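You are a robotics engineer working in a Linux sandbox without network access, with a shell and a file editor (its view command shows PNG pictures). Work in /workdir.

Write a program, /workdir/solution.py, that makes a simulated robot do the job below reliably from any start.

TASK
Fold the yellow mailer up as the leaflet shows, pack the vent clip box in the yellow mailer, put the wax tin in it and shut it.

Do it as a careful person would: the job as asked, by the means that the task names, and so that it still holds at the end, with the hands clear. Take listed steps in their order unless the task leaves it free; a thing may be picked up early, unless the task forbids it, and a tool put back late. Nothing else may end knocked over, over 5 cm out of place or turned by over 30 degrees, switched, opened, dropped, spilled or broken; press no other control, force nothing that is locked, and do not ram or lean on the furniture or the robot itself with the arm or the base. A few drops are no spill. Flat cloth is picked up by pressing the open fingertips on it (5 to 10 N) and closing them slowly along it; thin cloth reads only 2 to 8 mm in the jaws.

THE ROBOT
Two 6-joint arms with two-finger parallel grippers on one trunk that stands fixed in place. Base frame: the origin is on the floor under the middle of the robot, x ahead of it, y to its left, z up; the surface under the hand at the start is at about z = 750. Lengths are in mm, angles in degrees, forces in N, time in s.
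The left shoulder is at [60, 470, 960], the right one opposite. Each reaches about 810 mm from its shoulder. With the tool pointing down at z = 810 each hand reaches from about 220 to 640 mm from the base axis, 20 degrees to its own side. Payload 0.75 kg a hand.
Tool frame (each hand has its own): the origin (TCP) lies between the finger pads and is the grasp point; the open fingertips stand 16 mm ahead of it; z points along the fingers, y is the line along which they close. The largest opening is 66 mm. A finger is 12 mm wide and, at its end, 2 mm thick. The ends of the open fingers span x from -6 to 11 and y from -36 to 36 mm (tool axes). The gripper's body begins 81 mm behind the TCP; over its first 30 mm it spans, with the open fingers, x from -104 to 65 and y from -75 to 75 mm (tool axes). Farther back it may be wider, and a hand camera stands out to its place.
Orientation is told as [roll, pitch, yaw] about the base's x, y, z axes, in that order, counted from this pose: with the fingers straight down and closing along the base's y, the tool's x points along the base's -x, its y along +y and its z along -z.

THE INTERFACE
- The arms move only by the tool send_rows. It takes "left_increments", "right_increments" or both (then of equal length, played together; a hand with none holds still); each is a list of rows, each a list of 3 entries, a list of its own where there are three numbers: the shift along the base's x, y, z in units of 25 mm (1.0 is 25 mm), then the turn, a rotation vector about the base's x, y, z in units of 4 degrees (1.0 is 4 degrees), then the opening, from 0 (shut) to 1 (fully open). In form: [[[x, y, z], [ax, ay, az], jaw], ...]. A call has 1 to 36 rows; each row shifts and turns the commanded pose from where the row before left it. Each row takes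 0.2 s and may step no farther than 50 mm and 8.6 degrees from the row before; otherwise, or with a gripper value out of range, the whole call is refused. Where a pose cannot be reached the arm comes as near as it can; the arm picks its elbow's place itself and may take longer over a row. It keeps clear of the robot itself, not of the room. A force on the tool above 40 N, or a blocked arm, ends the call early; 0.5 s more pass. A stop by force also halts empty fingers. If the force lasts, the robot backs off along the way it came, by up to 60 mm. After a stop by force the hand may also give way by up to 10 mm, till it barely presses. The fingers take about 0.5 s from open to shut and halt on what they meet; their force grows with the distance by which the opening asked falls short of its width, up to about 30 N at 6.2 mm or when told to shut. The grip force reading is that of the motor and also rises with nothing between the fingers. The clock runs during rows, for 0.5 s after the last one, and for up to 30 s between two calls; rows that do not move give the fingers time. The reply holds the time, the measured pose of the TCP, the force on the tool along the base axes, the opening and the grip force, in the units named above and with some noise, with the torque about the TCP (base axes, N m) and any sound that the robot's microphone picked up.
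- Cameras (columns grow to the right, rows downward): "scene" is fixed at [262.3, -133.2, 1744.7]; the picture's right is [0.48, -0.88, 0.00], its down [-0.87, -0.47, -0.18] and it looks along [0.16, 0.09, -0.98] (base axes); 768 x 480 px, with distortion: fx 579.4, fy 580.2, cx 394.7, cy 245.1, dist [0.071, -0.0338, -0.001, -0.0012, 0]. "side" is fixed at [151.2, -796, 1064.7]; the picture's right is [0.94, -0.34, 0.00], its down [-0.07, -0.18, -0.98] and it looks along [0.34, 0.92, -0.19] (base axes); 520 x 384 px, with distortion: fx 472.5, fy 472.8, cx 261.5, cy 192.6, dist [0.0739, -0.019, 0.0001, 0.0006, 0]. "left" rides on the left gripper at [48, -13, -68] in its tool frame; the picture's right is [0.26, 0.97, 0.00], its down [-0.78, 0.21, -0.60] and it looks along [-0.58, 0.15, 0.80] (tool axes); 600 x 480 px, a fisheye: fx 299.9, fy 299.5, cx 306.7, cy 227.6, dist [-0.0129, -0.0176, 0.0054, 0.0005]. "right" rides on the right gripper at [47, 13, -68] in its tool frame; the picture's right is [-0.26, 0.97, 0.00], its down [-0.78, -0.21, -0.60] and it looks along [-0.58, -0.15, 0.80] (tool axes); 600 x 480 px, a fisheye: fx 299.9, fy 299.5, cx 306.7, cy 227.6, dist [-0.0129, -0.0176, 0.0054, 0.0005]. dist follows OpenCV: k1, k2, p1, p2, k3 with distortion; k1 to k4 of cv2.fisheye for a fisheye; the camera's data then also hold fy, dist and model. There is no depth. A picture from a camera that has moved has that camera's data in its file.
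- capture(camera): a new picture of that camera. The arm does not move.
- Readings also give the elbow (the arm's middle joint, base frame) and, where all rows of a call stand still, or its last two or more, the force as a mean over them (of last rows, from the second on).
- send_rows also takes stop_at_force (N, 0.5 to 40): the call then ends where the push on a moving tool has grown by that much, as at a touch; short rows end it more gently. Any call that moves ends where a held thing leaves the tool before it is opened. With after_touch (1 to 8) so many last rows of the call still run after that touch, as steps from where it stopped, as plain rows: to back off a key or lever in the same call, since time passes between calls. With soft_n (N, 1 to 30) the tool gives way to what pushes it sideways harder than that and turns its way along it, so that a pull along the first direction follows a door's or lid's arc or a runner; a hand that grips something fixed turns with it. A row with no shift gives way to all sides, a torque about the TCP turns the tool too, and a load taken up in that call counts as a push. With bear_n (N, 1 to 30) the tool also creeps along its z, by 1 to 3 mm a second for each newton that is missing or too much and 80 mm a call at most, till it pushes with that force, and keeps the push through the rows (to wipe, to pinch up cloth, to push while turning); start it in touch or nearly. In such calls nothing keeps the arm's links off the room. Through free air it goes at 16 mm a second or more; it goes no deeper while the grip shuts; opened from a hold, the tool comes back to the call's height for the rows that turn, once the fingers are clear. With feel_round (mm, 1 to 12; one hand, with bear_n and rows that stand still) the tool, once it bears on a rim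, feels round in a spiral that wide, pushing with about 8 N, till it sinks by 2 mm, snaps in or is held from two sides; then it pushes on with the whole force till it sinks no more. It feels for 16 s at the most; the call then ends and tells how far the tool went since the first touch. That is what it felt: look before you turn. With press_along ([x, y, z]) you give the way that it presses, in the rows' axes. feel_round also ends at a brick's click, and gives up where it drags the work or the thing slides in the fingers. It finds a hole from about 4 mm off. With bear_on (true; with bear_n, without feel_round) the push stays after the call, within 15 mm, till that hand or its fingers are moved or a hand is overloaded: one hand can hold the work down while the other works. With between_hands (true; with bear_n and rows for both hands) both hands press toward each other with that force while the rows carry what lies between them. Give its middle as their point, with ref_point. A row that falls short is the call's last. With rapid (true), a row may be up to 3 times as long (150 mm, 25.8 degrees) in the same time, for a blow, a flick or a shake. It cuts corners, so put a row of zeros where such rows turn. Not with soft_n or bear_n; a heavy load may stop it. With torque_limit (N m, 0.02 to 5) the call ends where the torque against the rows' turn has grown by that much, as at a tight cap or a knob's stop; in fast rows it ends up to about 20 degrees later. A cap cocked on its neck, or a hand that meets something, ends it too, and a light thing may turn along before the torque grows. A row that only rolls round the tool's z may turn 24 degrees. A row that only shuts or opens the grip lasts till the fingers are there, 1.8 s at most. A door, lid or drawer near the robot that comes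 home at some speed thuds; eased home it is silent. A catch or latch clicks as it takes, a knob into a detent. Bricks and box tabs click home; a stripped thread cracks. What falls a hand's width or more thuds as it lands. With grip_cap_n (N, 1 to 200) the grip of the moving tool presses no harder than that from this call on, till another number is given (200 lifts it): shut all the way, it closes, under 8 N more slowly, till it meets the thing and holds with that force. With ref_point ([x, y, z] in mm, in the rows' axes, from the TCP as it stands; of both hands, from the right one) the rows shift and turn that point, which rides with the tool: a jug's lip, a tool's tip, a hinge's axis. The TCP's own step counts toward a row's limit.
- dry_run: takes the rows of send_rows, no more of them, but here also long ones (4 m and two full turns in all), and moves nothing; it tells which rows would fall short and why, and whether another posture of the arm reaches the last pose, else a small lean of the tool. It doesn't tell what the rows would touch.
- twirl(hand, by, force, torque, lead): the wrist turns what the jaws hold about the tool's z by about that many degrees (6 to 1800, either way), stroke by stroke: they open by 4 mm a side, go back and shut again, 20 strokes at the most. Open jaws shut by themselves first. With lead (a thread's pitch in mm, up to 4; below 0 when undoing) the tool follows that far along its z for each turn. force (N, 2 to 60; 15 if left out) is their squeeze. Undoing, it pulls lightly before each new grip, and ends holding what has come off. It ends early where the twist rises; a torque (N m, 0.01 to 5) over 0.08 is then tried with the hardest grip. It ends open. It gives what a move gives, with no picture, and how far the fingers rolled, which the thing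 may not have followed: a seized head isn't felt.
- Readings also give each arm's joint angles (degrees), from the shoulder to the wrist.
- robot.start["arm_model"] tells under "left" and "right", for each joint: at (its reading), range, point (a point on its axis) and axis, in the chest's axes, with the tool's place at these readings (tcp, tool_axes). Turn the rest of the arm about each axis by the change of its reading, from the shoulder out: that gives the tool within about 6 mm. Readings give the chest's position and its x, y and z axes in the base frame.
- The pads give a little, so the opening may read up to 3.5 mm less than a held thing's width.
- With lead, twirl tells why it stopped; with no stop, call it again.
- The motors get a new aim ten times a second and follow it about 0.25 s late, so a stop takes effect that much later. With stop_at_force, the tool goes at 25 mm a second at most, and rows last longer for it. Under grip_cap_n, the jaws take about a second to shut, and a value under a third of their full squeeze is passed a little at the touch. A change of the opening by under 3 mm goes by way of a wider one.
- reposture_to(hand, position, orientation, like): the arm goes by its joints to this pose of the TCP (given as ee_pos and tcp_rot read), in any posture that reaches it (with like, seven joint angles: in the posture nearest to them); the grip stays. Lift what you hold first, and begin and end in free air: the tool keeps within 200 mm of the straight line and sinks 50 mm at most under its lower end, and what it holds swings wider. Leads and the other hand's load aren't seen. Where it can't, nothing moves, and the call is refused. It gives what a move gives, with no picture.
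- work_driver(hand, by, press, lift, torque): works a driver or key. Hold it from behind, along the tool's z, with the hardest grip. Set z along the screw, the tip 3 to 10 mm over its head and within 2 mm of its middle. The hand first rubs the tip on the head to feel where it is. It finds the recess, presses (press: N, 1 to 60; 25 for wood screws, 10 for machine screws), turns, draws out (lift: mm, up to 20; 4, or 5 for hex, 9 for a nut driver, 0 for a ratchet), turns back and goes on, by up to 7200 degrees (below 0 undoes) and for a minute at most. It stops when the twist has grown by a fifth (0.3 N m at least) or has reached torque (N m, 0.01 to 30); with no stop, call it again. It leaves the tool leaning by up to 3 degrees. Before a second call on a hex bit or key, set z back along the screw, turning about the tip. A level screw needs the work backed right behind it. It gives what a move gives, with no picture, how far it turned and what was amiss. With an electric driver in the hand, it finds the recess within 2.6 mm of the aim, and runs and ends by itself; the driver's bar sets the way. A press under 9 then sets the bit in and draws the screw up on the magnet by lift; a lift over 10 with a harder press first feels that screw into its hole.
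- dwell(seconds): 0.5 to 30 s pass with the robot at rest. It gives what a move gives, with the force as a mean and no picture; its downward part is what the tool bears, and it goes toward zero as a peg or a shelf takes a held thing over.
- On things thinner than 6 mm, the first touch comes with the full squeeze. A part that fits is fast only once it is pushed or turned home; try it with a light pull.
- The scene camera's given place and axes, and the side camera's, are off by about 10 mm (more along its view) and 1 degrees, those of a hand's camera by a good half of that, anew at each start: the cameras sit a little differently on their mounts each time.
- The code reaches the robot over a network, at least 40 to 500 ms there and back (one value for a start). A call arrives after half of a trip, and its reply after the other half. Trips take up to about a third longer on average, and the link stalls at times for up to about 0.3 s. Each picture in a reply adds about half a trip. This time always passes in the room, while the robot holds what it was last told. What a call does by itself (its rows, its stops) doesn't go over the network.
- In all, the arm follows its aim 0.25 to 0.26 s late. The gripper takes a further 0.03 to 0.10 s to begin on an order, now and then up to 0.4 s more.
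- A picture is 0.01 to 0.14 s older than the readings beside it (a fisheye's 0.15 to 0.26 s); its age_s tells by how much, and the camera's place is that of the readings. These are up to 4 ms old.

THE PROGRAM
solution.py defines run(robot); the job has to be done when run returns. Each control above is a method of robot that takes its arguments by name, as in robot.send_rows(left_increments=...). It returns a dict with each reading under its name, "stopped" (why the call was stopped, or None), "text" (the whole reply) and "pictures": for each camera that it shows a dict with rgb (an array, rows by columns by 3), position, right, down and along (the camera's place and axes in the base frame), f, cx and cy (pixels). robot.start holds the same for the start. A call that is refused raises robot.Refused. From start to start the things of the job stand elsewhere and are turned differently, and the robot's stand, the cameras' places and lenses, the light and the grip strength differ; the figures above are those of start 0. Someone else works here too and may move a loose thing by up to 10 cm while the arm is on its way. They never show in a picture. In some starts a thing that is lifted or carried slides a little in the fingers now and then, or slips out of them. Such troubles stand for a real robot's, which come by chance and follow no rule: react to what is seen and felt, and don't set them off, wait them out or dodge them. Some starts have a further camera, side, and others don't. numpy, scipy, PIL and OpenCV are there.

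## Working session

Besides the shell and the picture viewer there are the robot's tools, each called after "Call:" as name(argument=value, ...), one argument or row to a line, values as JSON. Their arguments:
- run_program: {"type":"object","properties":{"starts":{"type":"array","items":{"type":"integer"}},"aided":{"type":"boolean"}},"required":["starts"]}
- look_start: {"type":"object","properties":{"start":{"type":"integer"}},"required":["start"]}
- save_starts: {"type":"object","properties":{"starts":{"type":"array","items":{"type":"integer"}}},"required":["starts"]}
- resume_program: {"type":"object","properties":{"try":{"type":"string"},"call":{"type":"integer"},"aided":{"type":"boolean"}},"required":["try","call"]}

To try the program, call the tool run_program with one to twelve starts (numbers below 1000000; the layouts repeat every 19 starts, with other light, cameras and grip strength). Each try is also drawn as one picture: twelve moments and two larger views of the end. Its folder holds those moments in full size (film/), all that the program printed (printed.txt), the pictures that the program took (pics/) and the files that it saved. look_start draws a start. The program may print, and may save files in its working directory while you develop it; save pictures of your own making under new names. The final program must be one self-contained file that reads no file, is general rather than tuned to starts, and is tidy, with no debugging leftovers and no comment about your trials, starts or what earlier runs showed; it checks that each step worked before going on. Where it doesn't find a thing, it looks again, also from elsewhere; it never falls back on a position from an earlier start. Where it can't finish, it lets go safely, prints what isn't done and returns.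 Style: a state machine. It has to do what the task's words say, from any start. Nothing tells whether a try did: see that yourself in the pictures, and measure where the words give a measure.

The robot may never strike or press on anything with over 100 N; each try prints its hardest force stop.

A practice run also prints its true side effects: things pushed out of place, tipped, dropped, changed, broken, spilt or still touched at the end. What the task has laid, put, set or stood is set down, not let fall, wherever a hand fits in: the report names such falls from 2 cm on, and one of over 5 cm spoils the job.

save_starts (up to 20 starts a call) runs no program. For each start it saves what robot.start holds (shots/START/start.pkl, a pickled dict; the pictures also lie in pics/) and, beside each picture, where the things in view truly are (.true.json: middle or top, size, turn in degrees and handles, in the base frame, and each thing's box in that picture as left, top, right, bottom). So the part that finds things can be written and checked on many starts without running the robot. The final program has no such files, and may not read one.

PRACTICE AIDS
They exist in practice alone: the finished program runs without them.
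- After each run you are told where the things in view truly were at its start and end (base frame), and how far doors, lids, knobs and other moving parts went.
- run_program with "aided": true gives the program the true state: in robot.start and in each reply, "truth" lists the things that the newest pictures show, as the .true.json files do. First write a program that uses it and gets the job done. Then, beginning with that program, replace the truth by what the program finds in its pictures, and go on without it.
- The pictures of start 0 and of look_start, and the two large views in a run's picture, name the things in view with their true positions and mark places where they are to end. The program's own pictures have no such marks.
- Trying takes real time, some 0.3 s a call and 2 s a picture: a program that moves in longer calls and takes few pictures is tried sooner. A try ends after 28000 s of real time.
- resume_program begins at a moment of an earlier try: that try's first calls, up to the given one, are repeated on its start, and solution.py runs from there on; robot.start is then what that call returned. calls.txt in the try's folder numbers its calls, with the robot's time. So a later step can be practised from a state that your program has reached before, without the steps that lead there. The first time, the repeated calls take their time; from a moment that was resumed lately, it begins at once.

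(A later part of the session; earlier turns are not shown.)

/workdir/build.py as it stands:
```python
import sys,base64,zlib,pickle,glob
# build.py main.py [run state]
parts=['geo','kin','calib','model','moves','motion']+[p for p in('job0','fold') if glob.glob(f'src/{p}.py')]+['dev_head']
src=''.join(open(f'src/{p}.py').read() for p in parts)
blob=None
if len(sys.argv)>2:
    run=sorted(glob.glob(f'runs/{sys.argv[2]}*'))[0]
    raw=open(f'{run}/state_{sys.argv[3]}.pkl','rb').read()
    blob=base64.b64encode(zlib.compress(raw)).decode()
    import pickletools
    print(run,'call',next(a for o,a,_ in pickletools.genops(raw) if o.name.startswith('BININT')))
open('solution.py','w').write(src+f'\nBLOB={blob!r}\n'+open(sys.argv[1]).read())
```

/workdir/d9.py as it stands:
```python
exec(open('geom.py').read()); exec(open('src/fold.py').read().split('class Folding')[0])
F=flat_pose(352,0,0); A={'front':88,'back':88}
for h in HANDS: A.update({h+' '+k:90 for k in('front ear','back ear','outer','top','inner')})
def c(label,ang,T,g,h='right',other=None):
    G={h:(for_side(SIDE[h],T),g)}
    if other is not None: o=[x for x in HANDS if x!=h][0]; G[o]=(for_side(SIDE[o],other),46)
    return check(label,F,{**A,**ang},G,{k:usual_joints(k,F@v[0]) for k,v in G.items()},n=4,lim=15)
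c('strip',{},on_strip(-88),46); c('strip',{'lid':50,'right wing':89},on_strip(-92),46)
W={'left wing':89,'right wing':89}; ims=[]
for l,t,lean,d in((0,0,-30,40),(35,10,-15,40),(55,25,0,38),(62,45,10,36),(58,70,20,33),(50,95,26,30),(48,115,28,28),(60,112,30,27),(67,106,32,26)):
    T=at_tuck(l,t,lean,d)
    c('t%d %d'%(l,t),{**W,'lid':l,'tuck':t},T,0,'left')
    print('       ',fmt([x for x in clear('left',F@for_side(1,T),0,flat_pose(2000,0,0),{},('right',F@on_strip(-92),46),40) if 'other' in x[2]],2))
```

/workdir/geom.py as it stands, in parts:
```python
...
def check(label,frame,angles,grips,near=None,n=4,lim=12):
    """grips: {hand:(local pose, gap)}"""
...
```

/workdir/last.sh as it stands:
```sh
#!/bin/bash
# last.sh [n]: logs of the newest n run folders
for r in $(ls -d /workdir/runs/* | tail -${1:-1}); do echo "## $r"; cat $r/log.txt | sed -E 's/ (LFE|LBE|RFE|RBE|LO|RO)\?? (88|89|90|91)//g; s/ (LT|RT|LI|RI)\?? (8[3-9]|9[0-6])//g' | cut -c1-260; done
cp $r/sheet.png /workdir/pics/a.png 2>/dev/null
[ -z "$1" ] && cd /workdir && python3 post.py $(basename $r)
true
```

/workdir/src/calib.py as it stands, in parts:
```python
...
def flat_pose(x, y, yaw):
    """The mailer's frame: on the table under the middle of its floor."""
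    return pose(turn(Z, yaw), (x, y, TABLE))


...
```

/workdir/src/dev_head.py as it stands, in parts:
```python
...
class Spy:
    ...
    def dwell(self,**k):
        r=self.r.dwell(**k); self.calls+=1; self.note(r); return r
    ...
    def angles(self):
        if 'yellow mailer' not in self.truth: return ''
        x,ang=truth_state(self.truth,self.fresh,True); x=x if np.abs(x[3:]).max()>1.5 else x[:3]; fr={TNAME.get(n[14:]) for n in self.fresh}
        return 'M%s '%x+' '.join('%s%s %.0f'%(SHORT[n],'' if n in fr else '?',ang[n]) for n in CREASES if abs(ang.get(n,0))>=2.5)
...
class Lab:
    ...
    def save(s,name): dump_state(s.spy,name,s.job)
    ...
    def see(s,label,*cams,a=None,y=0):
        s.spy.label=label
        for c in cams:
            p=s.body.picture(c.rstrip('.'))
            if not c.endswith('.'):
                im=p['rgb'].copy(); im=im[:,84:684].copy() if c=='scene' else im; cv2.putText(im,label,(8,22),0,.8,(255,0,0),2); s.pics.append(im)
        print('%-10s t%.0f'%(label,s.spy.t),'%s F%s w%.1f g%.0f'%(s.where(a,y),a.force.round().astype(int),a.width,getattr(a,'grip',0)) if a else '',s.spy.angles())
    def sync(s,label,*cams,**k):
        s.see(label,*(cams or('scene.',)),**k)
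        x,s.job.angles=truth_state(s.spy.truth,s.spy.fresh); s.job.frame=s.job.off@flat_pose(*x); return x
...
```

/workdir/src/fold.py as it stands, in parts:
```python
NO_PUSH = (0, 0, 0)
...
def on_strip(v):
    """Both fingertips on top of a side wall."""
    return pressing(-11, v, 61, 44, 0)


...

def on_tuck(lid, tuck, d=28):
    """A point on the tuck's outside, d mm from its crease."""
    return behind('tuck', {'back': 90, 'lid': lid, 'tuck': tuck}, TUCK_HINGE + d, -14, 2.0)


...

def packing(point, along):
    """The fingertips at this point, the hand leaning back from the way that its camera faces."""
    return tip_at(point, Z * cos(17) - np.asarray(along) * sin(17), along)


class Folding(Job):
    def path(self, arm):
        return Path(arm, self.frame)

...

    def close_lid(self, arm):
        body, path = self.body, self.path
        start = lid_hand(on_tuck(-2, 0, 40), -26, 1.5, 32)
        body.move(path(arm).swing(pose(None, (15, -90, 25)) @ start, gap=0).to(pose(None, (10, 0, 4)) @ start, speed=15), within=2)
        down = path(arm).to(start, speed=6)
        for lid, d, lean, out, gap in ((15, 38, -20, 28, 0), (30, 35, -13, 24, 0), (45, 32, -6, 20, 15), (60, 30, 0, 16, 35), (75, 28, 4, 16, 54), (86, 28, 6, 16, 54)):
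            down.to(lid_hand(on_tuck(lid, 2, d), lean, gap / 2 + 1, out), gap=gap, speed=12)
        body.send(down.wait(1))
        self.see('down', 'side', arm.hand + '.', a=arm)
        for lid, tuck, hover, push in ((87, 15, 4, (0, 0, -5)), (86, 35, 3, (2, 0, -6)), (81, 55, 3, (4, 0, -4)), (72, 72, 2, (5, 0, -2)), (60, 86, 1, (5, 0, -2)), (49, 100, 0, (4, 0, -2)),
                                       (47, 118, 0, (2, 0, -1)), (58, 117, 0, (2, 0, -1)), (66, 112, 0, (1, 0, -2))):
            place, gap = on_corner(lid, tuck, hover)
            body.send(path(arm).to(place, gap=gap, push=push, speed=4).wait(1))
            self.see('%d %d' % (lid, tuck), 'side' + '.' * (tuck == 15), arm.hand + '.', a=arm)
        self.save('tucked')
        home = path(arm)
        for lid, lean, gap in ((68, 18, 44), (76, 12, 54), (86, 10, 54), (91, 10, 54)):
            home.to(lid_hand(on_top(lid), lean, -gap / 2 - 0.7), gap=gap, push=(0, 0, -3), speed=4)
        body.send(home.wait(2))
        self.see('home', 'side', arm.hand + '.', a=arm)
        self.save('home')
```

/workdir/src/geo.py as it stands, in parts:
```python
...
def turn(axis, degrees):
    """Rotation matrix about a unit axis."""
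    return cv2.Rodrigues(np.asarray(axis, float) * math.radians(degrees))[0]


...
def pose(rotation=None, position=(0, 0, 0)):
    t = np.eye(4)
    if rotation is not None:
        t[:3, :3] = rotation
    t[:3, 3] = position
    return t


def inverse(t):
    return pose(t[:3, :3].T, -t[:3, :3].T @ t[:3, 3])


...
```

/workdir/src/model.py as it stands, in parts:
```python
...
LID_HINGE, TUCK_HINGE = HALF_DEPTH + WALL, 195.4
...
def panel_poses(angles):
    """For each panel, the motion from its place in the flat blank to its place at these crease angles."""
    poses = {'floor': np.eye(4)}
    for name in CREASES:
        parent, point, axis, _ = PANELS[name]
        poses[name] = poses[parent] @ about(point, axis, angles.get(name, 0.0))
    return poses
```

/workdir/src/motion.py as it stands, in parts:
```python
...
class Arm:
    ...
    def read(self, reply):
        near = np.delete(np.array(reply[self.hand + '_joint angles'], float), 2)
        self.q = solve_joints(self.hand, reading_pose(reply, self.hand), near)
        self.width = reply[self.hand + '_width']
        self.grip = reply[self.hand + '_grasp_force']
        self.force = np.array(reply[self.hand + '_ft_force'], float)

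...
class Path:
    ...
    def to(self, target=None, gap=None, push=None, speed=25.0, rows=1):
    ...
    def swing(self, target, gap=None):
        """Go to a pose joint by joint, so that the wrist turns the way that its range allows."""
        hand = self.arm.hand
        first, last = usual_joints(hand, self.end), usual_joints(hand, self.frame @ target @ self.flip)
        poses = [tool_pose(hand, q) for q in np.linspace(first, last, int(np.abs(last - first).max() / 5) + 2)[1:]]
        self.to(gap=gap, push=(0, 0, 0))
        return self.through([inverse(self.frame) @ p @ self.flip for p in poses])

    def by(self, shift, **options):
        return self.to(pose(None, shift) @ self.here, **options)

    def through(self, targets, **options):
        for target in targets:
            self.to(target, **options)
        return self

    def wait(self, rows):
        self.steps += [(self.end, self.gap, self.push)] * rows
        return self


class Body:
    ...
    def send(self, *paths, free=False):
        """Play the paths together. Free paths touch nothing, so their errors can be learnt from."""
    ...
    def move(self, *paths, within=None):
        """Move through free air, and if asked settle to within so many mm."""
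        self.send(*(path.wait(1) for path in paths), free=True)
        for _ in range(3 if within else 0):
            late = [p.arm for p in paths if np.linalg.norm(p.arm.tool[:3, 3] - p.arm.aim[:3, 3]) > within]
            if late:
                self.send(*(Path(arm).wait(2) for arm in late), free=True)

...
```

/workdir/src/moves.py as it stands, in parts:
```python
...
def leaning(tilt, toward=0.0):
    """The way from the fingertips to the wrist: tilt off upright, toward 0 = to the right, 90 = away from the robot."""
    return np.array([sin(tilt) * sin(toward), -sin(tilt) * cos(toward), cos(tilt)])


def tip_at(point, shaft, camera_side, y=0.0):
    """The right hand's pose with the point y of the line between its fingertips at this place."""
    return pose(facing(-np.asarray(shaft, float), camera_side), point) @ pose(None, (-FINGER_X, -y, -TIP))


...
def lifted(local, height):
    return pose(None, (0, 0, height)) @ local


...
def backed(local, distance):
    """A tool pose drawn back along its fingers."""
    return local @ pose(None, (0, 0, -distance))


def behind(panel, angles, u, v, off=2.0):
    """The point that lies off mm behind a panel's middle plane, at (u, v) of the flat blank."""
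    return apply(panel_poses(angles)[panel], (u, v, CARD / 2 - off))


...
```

View /workdir/pics/a.png

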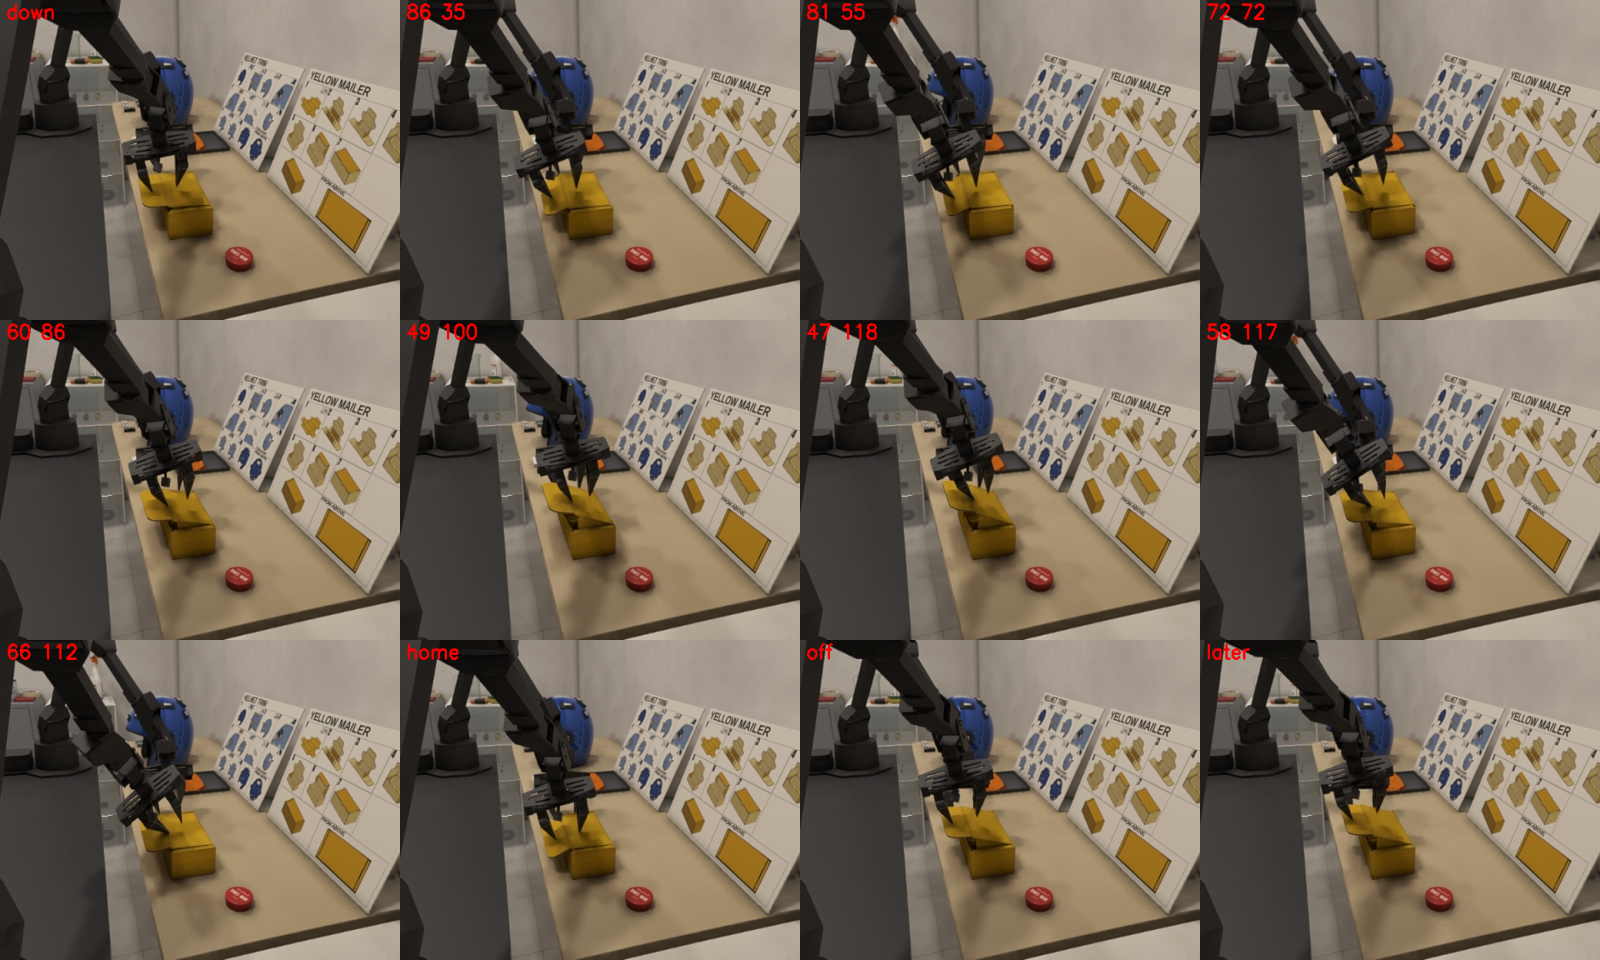

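```bash
cd /workdir; python3 - <<'E'
s=open('src/fold.py').read()
a=s.index('def on_tuck('); b=s.index('def packing(')
s=s[:a]+'''def on_tuck(lid, tuck, d=38):
    """A point on the tuck's outside, d mm from its crease."""
    return behind('tuck', {'back': 90, 'lid': lid, 'tuck': tuck}, TUCK_HINGE + d, -14, 2.0)


def on_top(lid, s=38, off=2.0):
    """A point on the lid's outside, s mm from the tuck's crease."""
    return behind('lid', {'back': 90, 'lid': lid}, TUCK_HINGE - s, -14, off)


def lid_hand(point, lean, y, out=16):
    """The hand above the lid, closing along the mailer's depth and leaning toward the robot."""
    return tip_at(point, turn(Y, -lean) @ leaning(out, 0), -Y, y)


def on_corner(lid, tuck, s, hover):
    """Pose and gap with the near fingertip on the tuck and the far one over the lid."""
    near, far = on_tuck(lid, tuck), on_top(lid, s, 2.0 + hover)
    line = far - near
    return lid_hand((near + far) / 2, math.degrees(math.atan2(line[2], line[0])), 0), np.linalg.norm(line)


'''+s[b:]
a=s.index("        for lid, d, lean, out, gap in ((15, 38"); 
s=s[:a]+'''        for lid, lean, out, gap in ((15, -20, 28, 0), (30, -13, 24, 0), (45, -6, 20, 15), (60, 0, 16, 35), (75, 5, 16, 58), (86, 9, 16, 58)):
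            down.to(lid_hand(on_tuck(lid, 2, 39), lean, gap / 2 + 1, out), gap=gap, speed=12)
        body.send(down.wait(1))
        self.see('down', 'side.', arm.hand + '.', a=arm)
        for lid, tuck, s, hover, push in ((88, 15, 20, 10, (2, 0, -9)), (87.5, 30, 21, 10, (4, 0, -9)), (86.5, 45, 23, 10, (6, 0, -8)), (84, 60, 28, 9, (8, 0, -6)), (79, 75, 34, 8, (8, 0, -3)),
                                          (68, 88, 38, 6, (7, 0, -2)), (53, 100, 38, 3, (6, 0, -3)), (47, 116, 38, 1, (4, 0, -3)), (56, 116, 38, 0, (3, 0, -2)), (63, 113, 38, 0, (2, 0, -2))):
            place, gap = on_corner(lid, tuck, s, hover)
            body.send(path(arm).to(place, gap=gap, push=push, speed=4).wait(1))
            self.see('%d %d' % (lid, tuck), 'side' + '.' * (tuck < 40), arm.hand + '.', a=arm)
        self.save('tucked')
        home = path(arm)
        for lid, lean, gap in ((64, 10, 54), (74, 4, 62), (86, 10, 62), (91, 12, 62)):
            home.to(lid_hand(on_top(lid), lean, -gap / 2 - 0.7), gap=gap, push=(0, 0, -3 - (lid - 60) / 5), speed=4)
            if lid == 74: body.send(home); self.see('74', 'side', arm.hand + '.', a=arm); home = path(arm)
        body.send(home.wait(2))
        self.see('home', 'side', arm.hand + '.', a=arm)
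        self.save('home')
'''
open('src/fold.py','w').write(s)
E
cat > d12.py <<'E'
exec(open('d9.py').read().split("c('strip',{}")[0])
F=flat_pose(355,0,0)
W={'left wing':92,'right wing':92,'back':90}
def k(l,t,T,g): c('%d %d g%d'%(l,t,g),{**W,'lid':l,'tuck':t},T,g,'right',on_strip(-92))
for l,t,s,h in ((88,15,20,10),(86.5,45,23,10),(84,60,28,9),(79,75,34,8),(68,88,38,6),(47,116,38,1),(63,113,38,0)): k(l,t,*on_corner(l,t,s,h))
for l,lean,g in ((64, 10, 54), (74, 4, 62), (86, 10, 62), (91, 12, 62)): k(l,90+(90-l)*.55,lid_hand(on_top(l),lean,-g/2-.7),g)
E
python3 d12.py | cut -c1-170 | awk 'NR%2==1'
```

```text
88 15 g60 r q[ 66  29  97 -16  33 -15] | f+-tuck[233 -19] -1; f--lid[180 -22] 6
86 45 g63 r q[ 71  30 103 -53  30  19] | f+-tuck[233 -19] -1; f--lid[174 -20] 6
84 60 g64 r q[ 71  31 103 -59  31  25] | f+-tuck[233 -19] -1; f--lid[168 -18] 5; f+-front[-81 -24] 10
79 75 g65 r q[ 70  31 102 -55  30  20] | f+-tuck[233 -19] -1; f--lid[160 -22] 5; f+-front[-87 -18] 6
68 88 g61 r q[ 66  29  98 -32  31  -3] | f+-tuck[233 -17] -0; f+-front[-103  -18] 2; f--lid[156 -20] 3
47 116 g44 r q[ 60  29  90  -8  39 -26] | f+-tuck[235 -19] -0; f--lid[156 -18] 0
63 113 g45 r q[ 66  30  99 -40  30   4] | f+-tuck[233 -15] -0; f--lid[158 -14] -0; f+-front[-105  -28] 5
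64 104 g54 r q[ 60  31  90  -1  41 -31] | f--lid[158 -18] -1; f+-tuck[229 -19] 8; f+-front[-105  -25] 11
74 98 g62 r q[ 58  32  88   7  44 -37] | f--lid[158 -18] -1; f+-front[-101  -26] 13
86 92 g62 r q[ 61  32  92  -1  37 -30] | f--lid[158 -18] -1; f+-front[-85 -26] 13
91 89 g62 r q[ 62  32  93  -5  35 -27] | f--lid[158 -18] -1; f+-front[-81 -20] 13
```

```bash
cd /workdir; cat > exp27.py <<'E'
def main(lab,body,L,R):
    job=lab.job; path=job.path; lab.sync('start','left.','right.')
    job.close_lid(R)
    body.robot.dwell(seconds=8)
    body.move(path(R).by((0,0,40),push=NO_PUSH,speed=5)); lab.see('off','side',a=R)
    body.robot.dwell(seconds=20); lab.see('later','side',a=R)
E
python3 build.py exp27.py 046 strip
```

```text
runs/046_start14 call 283
```

Call:
resume_program(
  try="046_start14",
  call=283,
  aided=true,
)

```text
start 14: the program ran to its end; ended at 717 s after 47 calls; force stops 0; side effects: mailer flap is still touched; picture: runs/047_start14/film.png
truly, at the start (base frame, mm): yellow mailer middle [370.0, 50.0, 751.0], turned -90.0 degrees; vent clip box middle [470.0, 282.0, 758.0], turned 16.0 degrees; yellow mailer inside top [374.0, 50.0, 753.0], turned -90.0 degrees; wax tin middle [354.0, -222.0, 758.0], turned -72.0 degrees; yellow mailer left inner wall middle [370.0, 238.0, 751.0], turned to -0.0 degrees (shut 90.0, open 0.0); yellow mailer left wall top middle [370.0, 206.0, 751.0], turned to -0.0 degrees (shut 90.0, open 0.0); yellow mailer left outer wall middle [370.0, 173.0, 751.0], turned to -0.0 degrees (shut 90.0, open 0.0); yellow mailer left front ear middle [296.0, 160.0, 751.0], turned to -0.0 degrees (shut 90.0, open 0.0); yellow mailer left back ear middle [445.0, 160.0, 751.0], turned to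 0.0 degrees (shut 90.0, open 0.0); yellow mailer right front ear middle [296.0, -60.0, 751.0], turned to -0.0 degrees (shut 90.0, open 0.0); yellow mailer right outer wall middle [370.0, -73.0, 751.0], turned to -0.0 degrees (shut 90.0, open 0.0); yellow mailer right wall top middle [370.0, -106.0, 751.0], turned to -0.0 degrees (shut 90.0, open 0.0); pivot cap middle [315.0, 415.0, 756.0], turned -90.0 degrees; yellow mailer right inner wall middle [370.0, -138.0, 751.0], turned to -0.0 degrees (shut 90.0, open 0.0); yellow mailer front wall middle [294.0, 50.0, 751.0], turned to 0.0 degrees (shut 90.0, open 0.0); yellow mailer left lid wing middle [520.0, 153.0, 751.0], turned to 0.0 degrees (shut 90.0, open 0.0)
truly, at the end (base frame, mm): yellow mailer middle [413.0, 8.0, 751.0], turned -77.0 degrees; vent clip box middle [404.0, 41.0, 761.0], turned 13.0 degrees; wax tin middle [419.0, -204.0, 758.0], turned -65.0 degrees; yellow mailer tuck flap middle [356.0, -5.0, 854.0], turned to 30.4 degrees (shut 90.0, open 0.0); yellow mailer left outer wall middle [391.0, 99.0, 781.0], turned to 89.6 degrees (shut 90.0, open 0.0); yellow mailer left wall top middle [392.0, 96.0, 811.0], turned to 84.1 degrees (shut 90.0, open 0.0); yellow mailer left inner wall middle [393.0, 92.0, 783.0], turned to 95.2 degrees (shut 90.0, open 0.0); yellow mailer left lid wing middle [390.0, 85.0, 814.0], turned to 95.1 degrees (shut 90.0, open 0.0); yellow mailer front wall middle [368.0, -2.0, 781.0], turned to 91.3 degrees (shut 90.0, open 0.0); yellow mailer lid middle [419.0, 10.0, 833.0], turned to 59.1 degrees (shut 90.0, open 0.0); yellow mailer right lid wing middle [428.0, -73.0, 814.0], turned to 88.3 degrees (shut 90.0, open 0.0); yellow mailer right wall top middle [434.0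, -79.0, 811.0], turned to 84.1 degrees (shut 90.0, open 0.0); yellow mailer right front ear middle [409.0, -85.0, 779.0], turned to 89.4 degrees (shut 90.0, open 0.0); yellow mailer back wall middle [457.0, 19.0, 781.0], turned to 91.3 degrees (shut 90.0, open 0.0); yellow mailer right inner wall middle [433.0, -76.0, 783.0], turned to 95.2 degrees (shut 90.0, open 0.0); yellow mailer right outer wall middle [434.0, -83.0, 781.0], turned to 89.6 degrees (shut 90.0, open 0.0)
truly, parts that move: yellow mailer left inner wall turns from 90 (shut) to 0 (open) degrees: -0 at the start, -0 to 95.2 on the way, 95.2 at the end; yellow mailer left wall top turns from 90 (shut) to 0 (open) degrees: -0 at the start, -0 to 84.1 on the way, 84.1 at the end; yellow mailer left outer wall turns from 90 (shut) to 0 (open) degrees: -0 at the start, -0 to 90.4 on the way, 89.6 at the end; yellow mailer left front ear turns from 90 (shut) to 0 (open) degrees: -0 at the start, -0 to -0 on the way, -0 at the end; yellow mailer left back ear turns from 90 (shut) to 0 (open) degrees: 0 at the start, 0 to 90.1 on the way, 89.8 at the end; yellow mailer right front ear turns from 90 (shut) to 0 (open) degrees: -0 at the start, -0 to 89.4 on the way, 89.4 at the end; yellow mailer right outer wall turns from 90 (shut) to 0 (open) degrees: -0 at the start, -0 to 89.6 on the way, 89.6 at the end; yellow mailer right wall top turns from 90 (shut) to 0 (open) degrees: -0 at the start, -0 to 84.1 on the way, 84.1 at the end
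```

```bash
cd /workdir; ./last.sh
```

```text
## /workdir/runs/047_start14
start      t0  M[355.4  -6.4  -2.3] F 87 B 87 LW 95 RW 87
down       t641 [-52.6 -12.1  76.6] F[0 2 4] w57.9 g0 M[355.1  -6.9  -2.6] F 87 B 91 LID 84 TUCK 4 LW 95 RW 89
88 15      t644 [-52.  -14.2  66. ] F[2 7 6] w60.3 g0 M[355.5  -7.   -2.3] F 88 B 91 LID 87 TUCK 18 LW 95 RW 89
87 30      t647 [-46.8 -14.3  60.5] F[0 6 9] w64.2 g0 M[355.5  -7.1  -2.3] F 89 B 91 LID 86 TUCK 40 LW 95 RW 89
86 45      t650 [-43.3 -14.8  57. ] F[-1  4  8] w64.3 g0 M[355.6  -7.   -2.1] F 91 B 91 LID 86 TUCK 52 LW 95 RW 89
84 60      t653 [-37.5 -17.1  57.1] F[-5  0  8] w64.4 g1 M[360.5  -7.1   0.2] F 91 B 91 LID 85 TUCK 55 LW 95 RW 89
79 75      t656 [-15.  -24.   63.3] F[-1  0 -4] w64.4 g0 M[386.   -3.    9.9] F 91 B 91 LID 86 TUCK 38 LW 95 RW 89
68 88      t660 [ -8.8 -23.4  75.5] F[ 0  0 -4] w61.3 g0 M[393.   -0.5  10.6] F 91 B 91 LID 80 TUCK 35 LW 95 RW 89
53 100     t663 [ -1.9 -23.1  87.7] F[-5 -8  2] w54.1 g0 M[400.    1.9  12.4] F 91 B 91 LID 71 TUCK 34 LW 95 RW 89
47 116     t666 [  0.1 -22.3  90.2] F[-6 -9  1] w44.9 g0 M[404.6   2.8  13.2] F 91 B 91 LID 70 TUCK 33 LW 95 RW 88
56 116     t670 [ -6.6 -19.1  84. ] F[4 6 0] w43.8 g0 M[406.1   3.9  13. ] F 91 B 91 LID 74 TUCK 32 LW 95 RW 89
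63 113     t673 [-14.6 -17.6  74.4] F[1 2 3] w45.2 g0 M[406.2   4.2  13.1   2.3  -0.1  -2.8] F 91 B 91 LID 78 TUCK 32 LW 95 RW 89
== state tucked call 319
74         t678 [-36.4 -16.8  66.9] F[-4 -6  3] w61.5 g0 M[409.1   5.1  13.7] F 91 B 91 LID 80 TUCK 31 LW 95 RW 89
home       t682 [-40.4 -19.4  44.3] F[0 2 6] w61.6 g0 M[409.9   5.4  13.6   2.7  -0.1  -3.8] F 91 B 91 LID 87 TUCK 37 LW 95 RW 89
== state home call 325
off        t695 [-37.5 -13.6  95. ] F[-1  0 -6] w61.7 g0 M[412.6   8.1  13.5] F 91 B 91 LID 62 TUCK 31 LW 95 RW 88
later      t716 [-37.5 -13.6  95. ] F[-1  0 -6] w61.7 g0 M[412.6   8.1  13.5] F 91 B 91 LID 59 TUCK 30 LW 95 RW 88
  ~286 start r: f+-tuck 4@12/14; f--tuck 5@12/14  
```

View /workdir/pics/a.png

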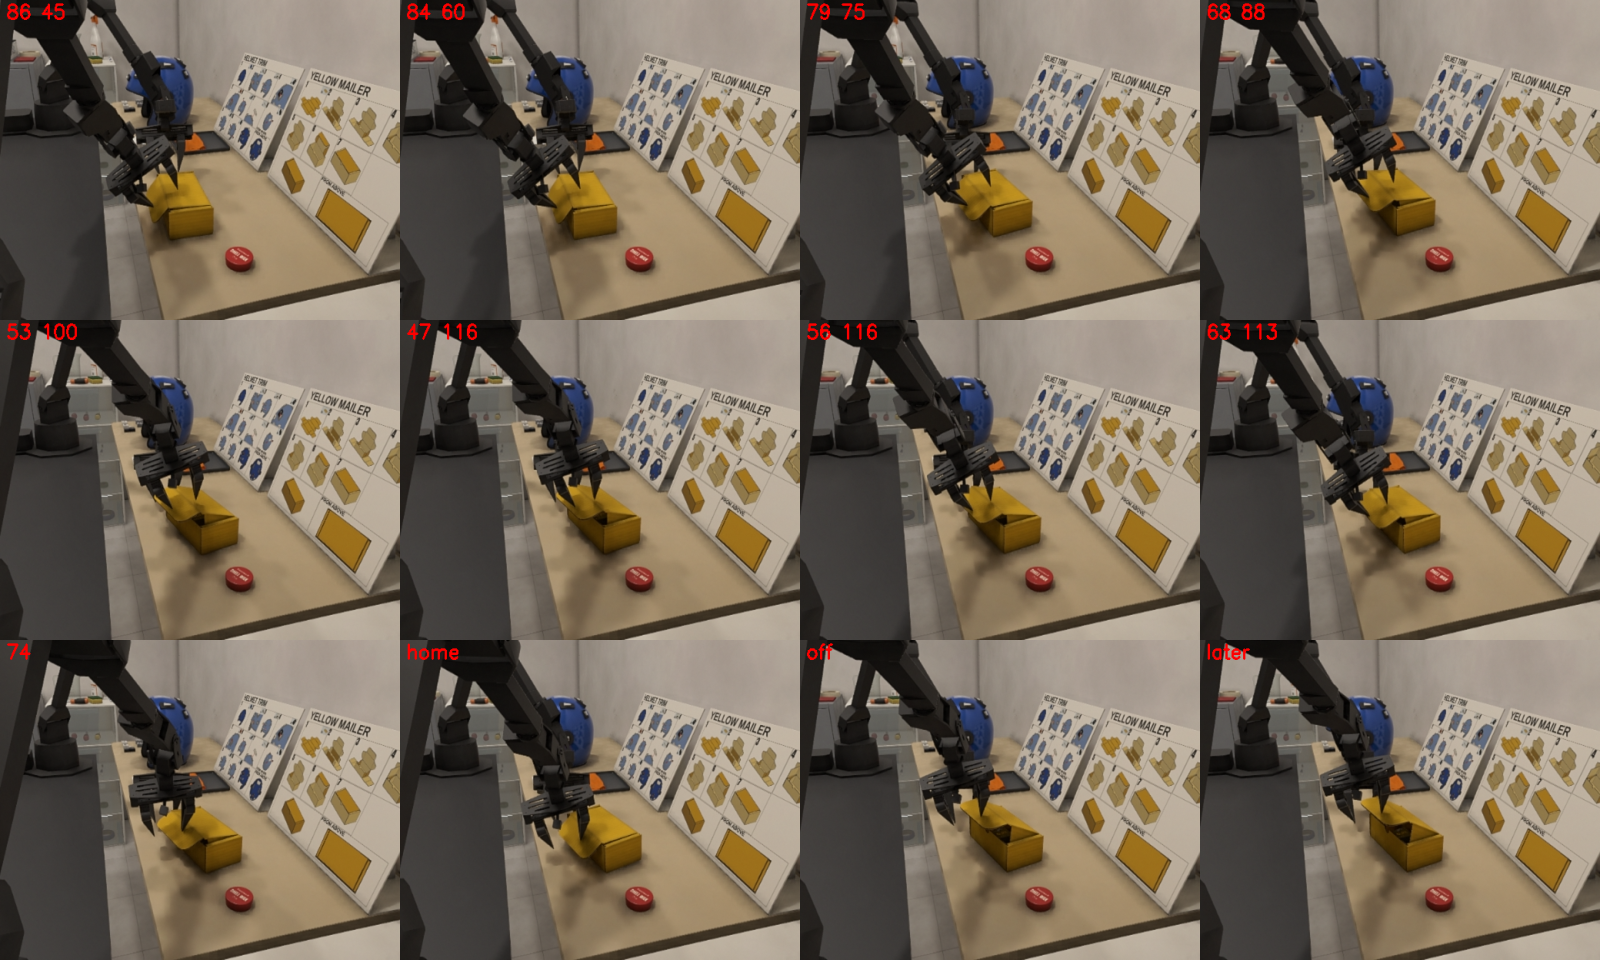

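```bash
cd /workdir; python3 - <<'E'
s=open('src/fold.py').read()
a=s.index('def on_tuck('); b=s.index('def packing(')
s=s[:a]+'''def with_tuck(lid, tuck):
    """The tuck between the fingers, which came down on it when it stood upright."""
    upright = tip_at(behind('tuck', {'back': 88}, TUCK_HINGE + 14, -22, 0), turn(Y, 2) @ leaning(22, 0), -Y)
    return panel_poses({'back': 88, 'lid': lid, 'tuck': tuck})['tuck'] @ inverse(panel_poses({'back': 88})['tuck']) @ upright


def on_tuck(lid, tuck):
    """A point on the tuck's outside."""
    return behind('tuck', {'back': 90, 'lid': lid, 'tuck': tuck}, TUCK_HINGE + 35, -10, 2.0)


def on_top(lid, s=35, off=2.0):
    """A point on the lid's outside, s mm from the tuck's crease."""
    return behind('lid', {'back': 90, 'lid': lid}, TUCK_HINGE - s, -10, off)


def lid_hand(point, lean, y):
    """The hand above the lid, closing along the mailer's depth and leaning toward the robot."""
    return tip_at(point, turn(Y, -lean) @ leaning(14 - min(lean, 10) / 3, 0), -Y, y)


def on_corner(lid, tuck):
    """Pose and gap with the near fingertip on the tuck and the far one on the lid."""
    near, far = on_tuck(lid, tuck), on_top(lid)
    line = far - near
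    return lid_hand((near + far) / 2, math.degrees(math.atan2(line[2], line[0])), 0), np.linalg.norm(line)


'''+s[b:]
a=s.index("    def close_lid(")
s=s[:a]+'''    def crease_tuck(self, arm):
        body, path = self.body, self.path
        body.move(path(arm).to(push=NO_PUSH, rows=2).to(gap=14, rows=2).to(with_tuck(0, 0), speed=8), within=1.5)
        bend = path(arm).to(gap=0, rows=3).wait(1).to(push=(0, 0, -8), rows=2)
        for tuck in (10, 25, 40, 55, 70, 85):
            bend.to(with_tuck(7, tuck), push=(2, 0, -10), speed=6)
            if tuck == 40: body.send(bend); self.see('t40', 'side', 'left.', a=arm); bend = path(arm)
        body.send(bend.wait(2))
        self.see('t85', 'side', 'left.', a=arm)
        body.robot.dwell(seconds=4)
        body.send(path(arm).through([with_tuck(5, tuck) for tuck in (70, 52)], push=(0, 0, -3), speed=8).to(gap=24, push=NO_PUSH, rows=3))
        body.move(path(arm).to(backed(with_tuck(5, 52), 55), speed=12).by((0, 0, 50)))

    def close_lid(self, arm):
        body, path = self.body, self.path
        lid, tuck = self.angles['lid'] + self.angles['back'] - 90, self.angles['tuck']
        start = lid_hand(on_tuck(lid, tuck), -10, 30)
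        body.move(path(arm).swing(pose(None, (-30, 0, 45)) @ start, gap=58).to(lifted(start, 12), speed=12), within=1.5)
        fold = path(arm).to(start, speed=4)
        for tuck, lean, gap in ((65, -10, 58), (80, -10, 56), (95, -12, 52), (108, -14, 46)):
            fold.to(lid_hand(on_tuck(12, tuck), lean, gap / 2 + 0.7), gap=gap, push=(1.5, 0, -7), speed=4)
            if tuck == 80: body.send(fold); self.see('f80', 'side', 'left.', a=arm); fold = path(arm)
        for lid, tuck, push in ((14, 120, (1, 0, -6)), (25, 120, (0, 0, -6)), (36, 120, (0, 0, -5)), (47, 120, (0, 0, -4)), (56, 118, (0, 0, -4)), (64, 113, (0, 0, -3))):
            place, gap = on_corner(lid, tuck)
            fold.to(place, gap=gap, push=push, speed=4)
            if lid not in (25, 36): body.send(fold.wait(1)); self.see('%d %d' % (lid, tuck), 'side', 'left.', a=arm); fold = path(arm)
        self.save('tucked')
        home = path(arm)
        for lid, lean, gap in ((65, 10, 52), (74, 4, 62), (86, 10, 62), (91, 12, 62)):
            home.to(lid_hand(on_top(lid), lean, -gap / 2 - 0.7), gap=gap, push=(0, 0, -3 - (lid - 60) / 5), speed=4)
            if lid == 74: body.send(home); self.see('74', 'side', 'left.', a=arm); home = path(arm)
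        body.send(home.wait(2))
        self.see('home', 'side', 'left.', a=arm)
        self.save('home')
'''
open('src/fold.py','w').write(s)
E
cat > d12.py <<'E'
exec(open('d9.py').read().split("c('strip',{}")[0])
F=flat_pose(358,0,0)
W={'left wing':92,'right wing':92,'back':88}; near={'right':np.array([50,40,60,20,60,-50.])}
for t in(0,25,40,55,70,85): check('T%d'%t,F,{**A,**W,'lid':7,'tuck':t},{'right':(with_tuck(7,t),3)},near,n=6,lim=15)
check('out',F,{**A,**W,'lid':5,'tuck':50},{'right':(backed(with_tuck(5,52),55),24)},near,n=6,lim=15)
W['back']=90
def k(l,t,T,g): c('%d %d g%d'%(l,t,g),{**W,'lid':l,'tuck':t},T,g,'right')
k(3,50,lifted(lid_hand(on_tuck(3,50),-10,30),12),58); k(3,50,lid_hand(on_tuck(3,50),-10,30),58)
for t,lean,g in ((65, -10, 58), (80, -10, 56), (95, -12, 52), (108, -14, 46)): k(12,t,lid_hand(on_tuck(12,t),lean,g/2+.7),g)
for l,t in ((14,120),(47,120),(64,113)): k(l,t,*on_corner(l,t))
E
python3 d12.py | sed 's/f[+-]-tuck[^;]*;//g' | cut -c1-170
```

```text
T0        r q[ 49  29  76  13  56 -47] |   f+-lid[195 -30] 8; f--lid[195 -30] 8
T25       r q[ 58  22  94 -22  31 -22] |   f+-lid[195 -30] 8; f--lid[195 -30] 8
T40       r q[ 63  21 102 -64  28  16] |   f+-lid[195 -30] 8; f--lid[195 -30] 8
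T55       r q[ 68  24 108 -99  37  46] |   f+-lid[195 -30] 8; f--lid[195 -30] 8
T70       r q[  71   30  110 -116   53   60] |   f+-lid[195 -30] 8; f--lid[195 -30] 8
T85       r q[  72   39  110 -126   70   65] |   f+-lid[195 -30] 8; f--lid[195 -30] 8; rail-front[-105  -84] 13
out       r q[ 71  14 113 -85  36  36] |  f+-tuck[245 -47] 11
3 50 g58  r q[ 47  44  47  19  84 -43] | f+-tuck[237 -19] 6
3 50 g58  r q[ 47  44  49  19  82 -44] | f+-tuck[229 -15] -1
12 65 g58 r q[ 48  40  58  19  76 -44] | f+-tuck[231 -15] -1
12 80 g56 r q[ 48  40  60  20  74 -45] |  f--lid[174 -16] 11
12 95 g52 r q[ 48  41  61  22  74 -46] |  f--lid[166 -18] 7
12 108 g46 r q[ 47  42  60  24  74 -47] |  f--lid[162 -16] 4
14 120 g38 r q[ 47  43  61  26  74 -47] |  f--lid[160 -12] -0
47 120 g38 r q[ 62  32  84 -13  47 -22] |  f--lid[160 -14] -0
64 113 g41 r q[ 68  32  93 -39  39   3] |  f--lid[160 -14] -0; f+-front[-105  -24] 7
```

```bash
cd /workdir; cat > exp28.py <<'E'
def main(lab,body,L,R):
    job=lab.job; path=job.path; lab.sync('start','left.','right.')
    body.move(path(L).by((-30,-40,0)))
    job.crease_tuck(R); lab.sync('creased','side','left',a=R); lab.save('creased')
    job.close_lid(R)
    body.robot.dwell(seconds=8)
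    body.move(path(R).by((0,0,40),push=NO_PUSH,speed=5)); lab.see('off','side','left.',a=R)
    body.robot.dwell(seconds=20); lab.see('later','side',a=R)
E
python3 build.py exp28.py 044 wing2
```

```text
runs/044_start14 call 265
```

Call:
resume_program(
  try="044_start14",
  call=265,
  aided=true,
)

```text
start 14: the program ran to its end; ended at 706 s after 44 calls; force stops 0; side effects: none; picture: runs/048_start14/film.png
truly, at the start (base frame, mm): yellow mailer middle [370.0, 50.0, 751.0], turned -90.0 degrees; vent clip box middle [470.0, 282.0, 758.0], turned 16.0 degrees; yellow mailer inside top [374.0, 50.0, 753.0], turned -90.0 degrees; wax tin middle [354.0, -222.0, 758.0], turned -72.0 degrees; yellow mailer left inner wall middle [370.0, 238.0, 751.0], turned to -0.0 degrees (shut 90.0, open 0.0); yellow mailer left wall top middle [370.0, 206.0, 751.0], turned to -0.0 degrees (shut 90.0, open 0.0); yellow mailer left outer wall middle [370.0, 173.0, 751.0], turned to -0.0 degrees (shut 90.0, open 0.0); yellow mailer left front ear middle [296.0, 160.0, 751.0], turned to -0.0 degrees (shut 90.0, open 0.0); yellow mailer left back ear middle [445.0, 160.0, 751.0], turned to 0.0 degrees (shut 90.0, open 0.0); yellow mailer right front ear middle [296.0, -60.0, 751.0], turned to -0.0 degrees (shut 90.0, open 0.0); yellow mailer right outer wall middle [370.0, -73.0, 751.0], turned to -0.0 degrees (shut 90.0, open 0.0); yellow mailer right wall top middle [370.0, -106.0, 751.0], turned to -0.0 degrees (shut 90.0, open 0.0); pivot cap middle [315.0, 415.0, 756.0], turned -90.0 degrees; yellow mailer right inner wall middle [370.0, -138.0, 751.0], turned to -0.0 degrees (shut 90.0, open 0.0); yellow mailer front wall middle [294.0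, 50.0, 751.0], turned to 0.0 degrees (shut 90.0, open 0.0); yellow mailer left lid wing middle [520.0, 153.0, 751.0], turned to 0.0 degrees (shut 90.0, open 0.0)
truly, at the end (base frame, mm): yellow mailer middle [293.0, -2.0, 751.0], turned -90.0 degrees; vent clip box middle [300.0, 31.0, 761.0], turned -1.0 degrees; yellow mailer inside top [297.0, -2.0, 753.0], turned -90.0 degrees; wax tin middle [419.0, -204.0, 758.0], turned -65.0 degrees; yellow mailer lid middle [336.0, -3.0, 855.0], turned to 1.6 degrees (shut 90.0, open 0.0); yellow mailer tuck flap middle [308.0, -2.0, 904.0], turned to 77.9 degrees (shut 90.0, open 0.0); yellow mailer right lid wing middle [314.0, -86.0, 854.0], turned to 86.7 degrees (shut 90.0, open 0.0); yellow mailer back wall middle [339.0, -3.0, 781.0], turned to 91.3 degrees (shut 90.0, open 0.0); yellow mailer left lid wing middle [315.0, 78.0, 854.0], turned to 95.1 degrees (shut 90.0, open 0.0); yellow mailer right wall top middle [292.0, -93.0, 811.0], turned to 83.8 degrees (shut 90.0, open 0.0); yellow mailer front wall middle [245.0, -2.0, 781.0], turned to 87.0 degrees (shut 90.0, open 0.0); yellow mailer right inner wall middle [292.0, -89.0, 783.0], turned to 95.4 degrees (shut 90.0, open 0.0); yellow mailer left wall top middle [293.0, 88.0, 811.0], turned to 84.0 degrees (shut 90.0, open 0.0); yellow mailer right outer wall middle [292.0, -96.0, 781.0], turned to 89.6 degrees (shut 90.0, open 0.0); yellow mailer left inner wall middle [293.0, 84.0, 783.0], turned to 95.3 degrees (shut 90.0, open 0.0); yellow mailer left back ear middle [319.0, 88.0, 779.0], turned to 89.4 degrees (shut 90.0, open 0.0)
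truly, parts that move: yellow mailer left inner wall turns from 90 (shut) to 0 (open) degrees: -0 at the start, -0 to 95.3 on the way, 95.3 at the end; yellow mailer left wall top turns from 90 (shut) to 0 (open) degrees: -0 at the start, -0 to 84.1 on the way, 84 at the end; yellow mailer left outer wall turns from 90 (shut) to 0 (open) degrees: -0 at the start, -0 to 89.5 on the way, 89.5 at the end; yellow mailer left front ear turns from 90 (shut) to 0 (open) degrees: -0 at the start, -0 to 89.3 on the way, 89.3 at the end; yellow mailer left back ear turns from 90 (shut) to 0 (open) degrees: 0 at the start, 0 to 89.4 on the way, 89.4 at the end; yellow mailer right front ear turns from 90 (shut) to 0 (open) degrees: -0 at the start, -0 to 89.4 on the way, 89.4 at the end; yellow mailer right outer wall turns from 90 (shut) to 0 (open) degrees: -0 at the start, -0 to 89.6 on the way, 89.6 at the end; yellow mailer right wall top turns from 90 (shut) to 0 (open) degrees: -0 at the start, -0 to 83.8 on the way, 83.8 at the end
```

```bash
cd /workdir; ./last.sh
```

```text
## /workdir/runs/048_start14
start      t0  M[354.5  -6.4  -1.7] F? 87 B 87 LW 95 RW 87
t40        t614 [ 30.5 -21.9 160.7] F[ 0  3 16] w1.9 g33 M[355.8  -7.3  -1.9] F? 86 B 87 LID 11 TUCK 38 LW 95 RW 87
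t85        t619 [ 26.7 -21.1 149.9] F[-2 -1 15] w1.9 g33 M[356.6  -7.1  -2.3   1.2  -0.    1.7] F 87 B 87 LID 11 TUCK 84 LW 95 RW 87
creased    t631 [ -9.  -42.  236.5] F[ 1  0 -6] w23.9 g0 M[353.2 -10.2  -2.9] F 87 B? 87 TUCK 48 LW 95 RW 87
== state creased call 280
f80        t644 [ 24.1 -13.  139.4] F[2 4 2] w56.1 g0 M[350.7 -12.9  -3.4] F 87 B 89 LID 12 TUCK 93 LW 95 RW 87
14 120     t649 [ 20.4 -14.1 112.1] F[-3 -2  4] w39.2 g0 M[345.3 -13.2  -3.4] F 87 B 90 LID 4 TUCK 136 LW 95 RW 87
47 120     t654 [ -8.7 -10.9  93.1] F[ 6  8 -1] w40.8 g17 M[320.6  -9.5  -4.1] F 87 B 91 LID 7 TUCK 125 LW 95 RW 87
56 118     t658 [-16.4  -9.2  85. ] F[3 4 1] w39.7 g0 M[298.8  -6.1  -3.6] F 87 B 91 LID 5 TUCK 85 LW 95 RW 87
64 113     t662 [-18.3 -10.4  73.9] F[2 2 5] w43.0 g1 M[294.6  -3.2  -2.2] F 87 B 91 LID 10 TUCK 96 LW 95 RW 87
== state tucked call 297
74         t666 [-39.6 -12.3  68. ] F[1 3 4] w62.3 g0 M[292.3  -3.7  -0.7] F 87 B 91 TUCK 89 LW 95 RW 87
home       t670 [-25.2 -14.   62.1] F[ 3 -2 24] w62.3 g0 M[292.4  -3.6  -0.6   1.2  -0.    1.5] F 87 B 91 LID 4 TUCK 102 LW 95 RW 87
== state home call 303
off        t683 [-39.9  -9.2  94.4] F[ 0  0 -6] w62.3 g0 M[292.7  -2.5  -0.4] F 87 B 91 TUCK 78 LW 95 RW 87
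later      t705 [-39.9  -9.2  94.4] F[ 0  0 -6] w62.3 g0 M[292.7  -2.5  -0.4] F 87 B 91 TUCK 78 LW 95 RW 87
  ~269 start r: f+b-tuck 3@0/9; f+-lid 4@4/9; f+-tuck 5@6/9  
  ~281 creased r: f+-tuck -2@12/25  
  ~305 home r: rail-tuck -3@4/9  
```

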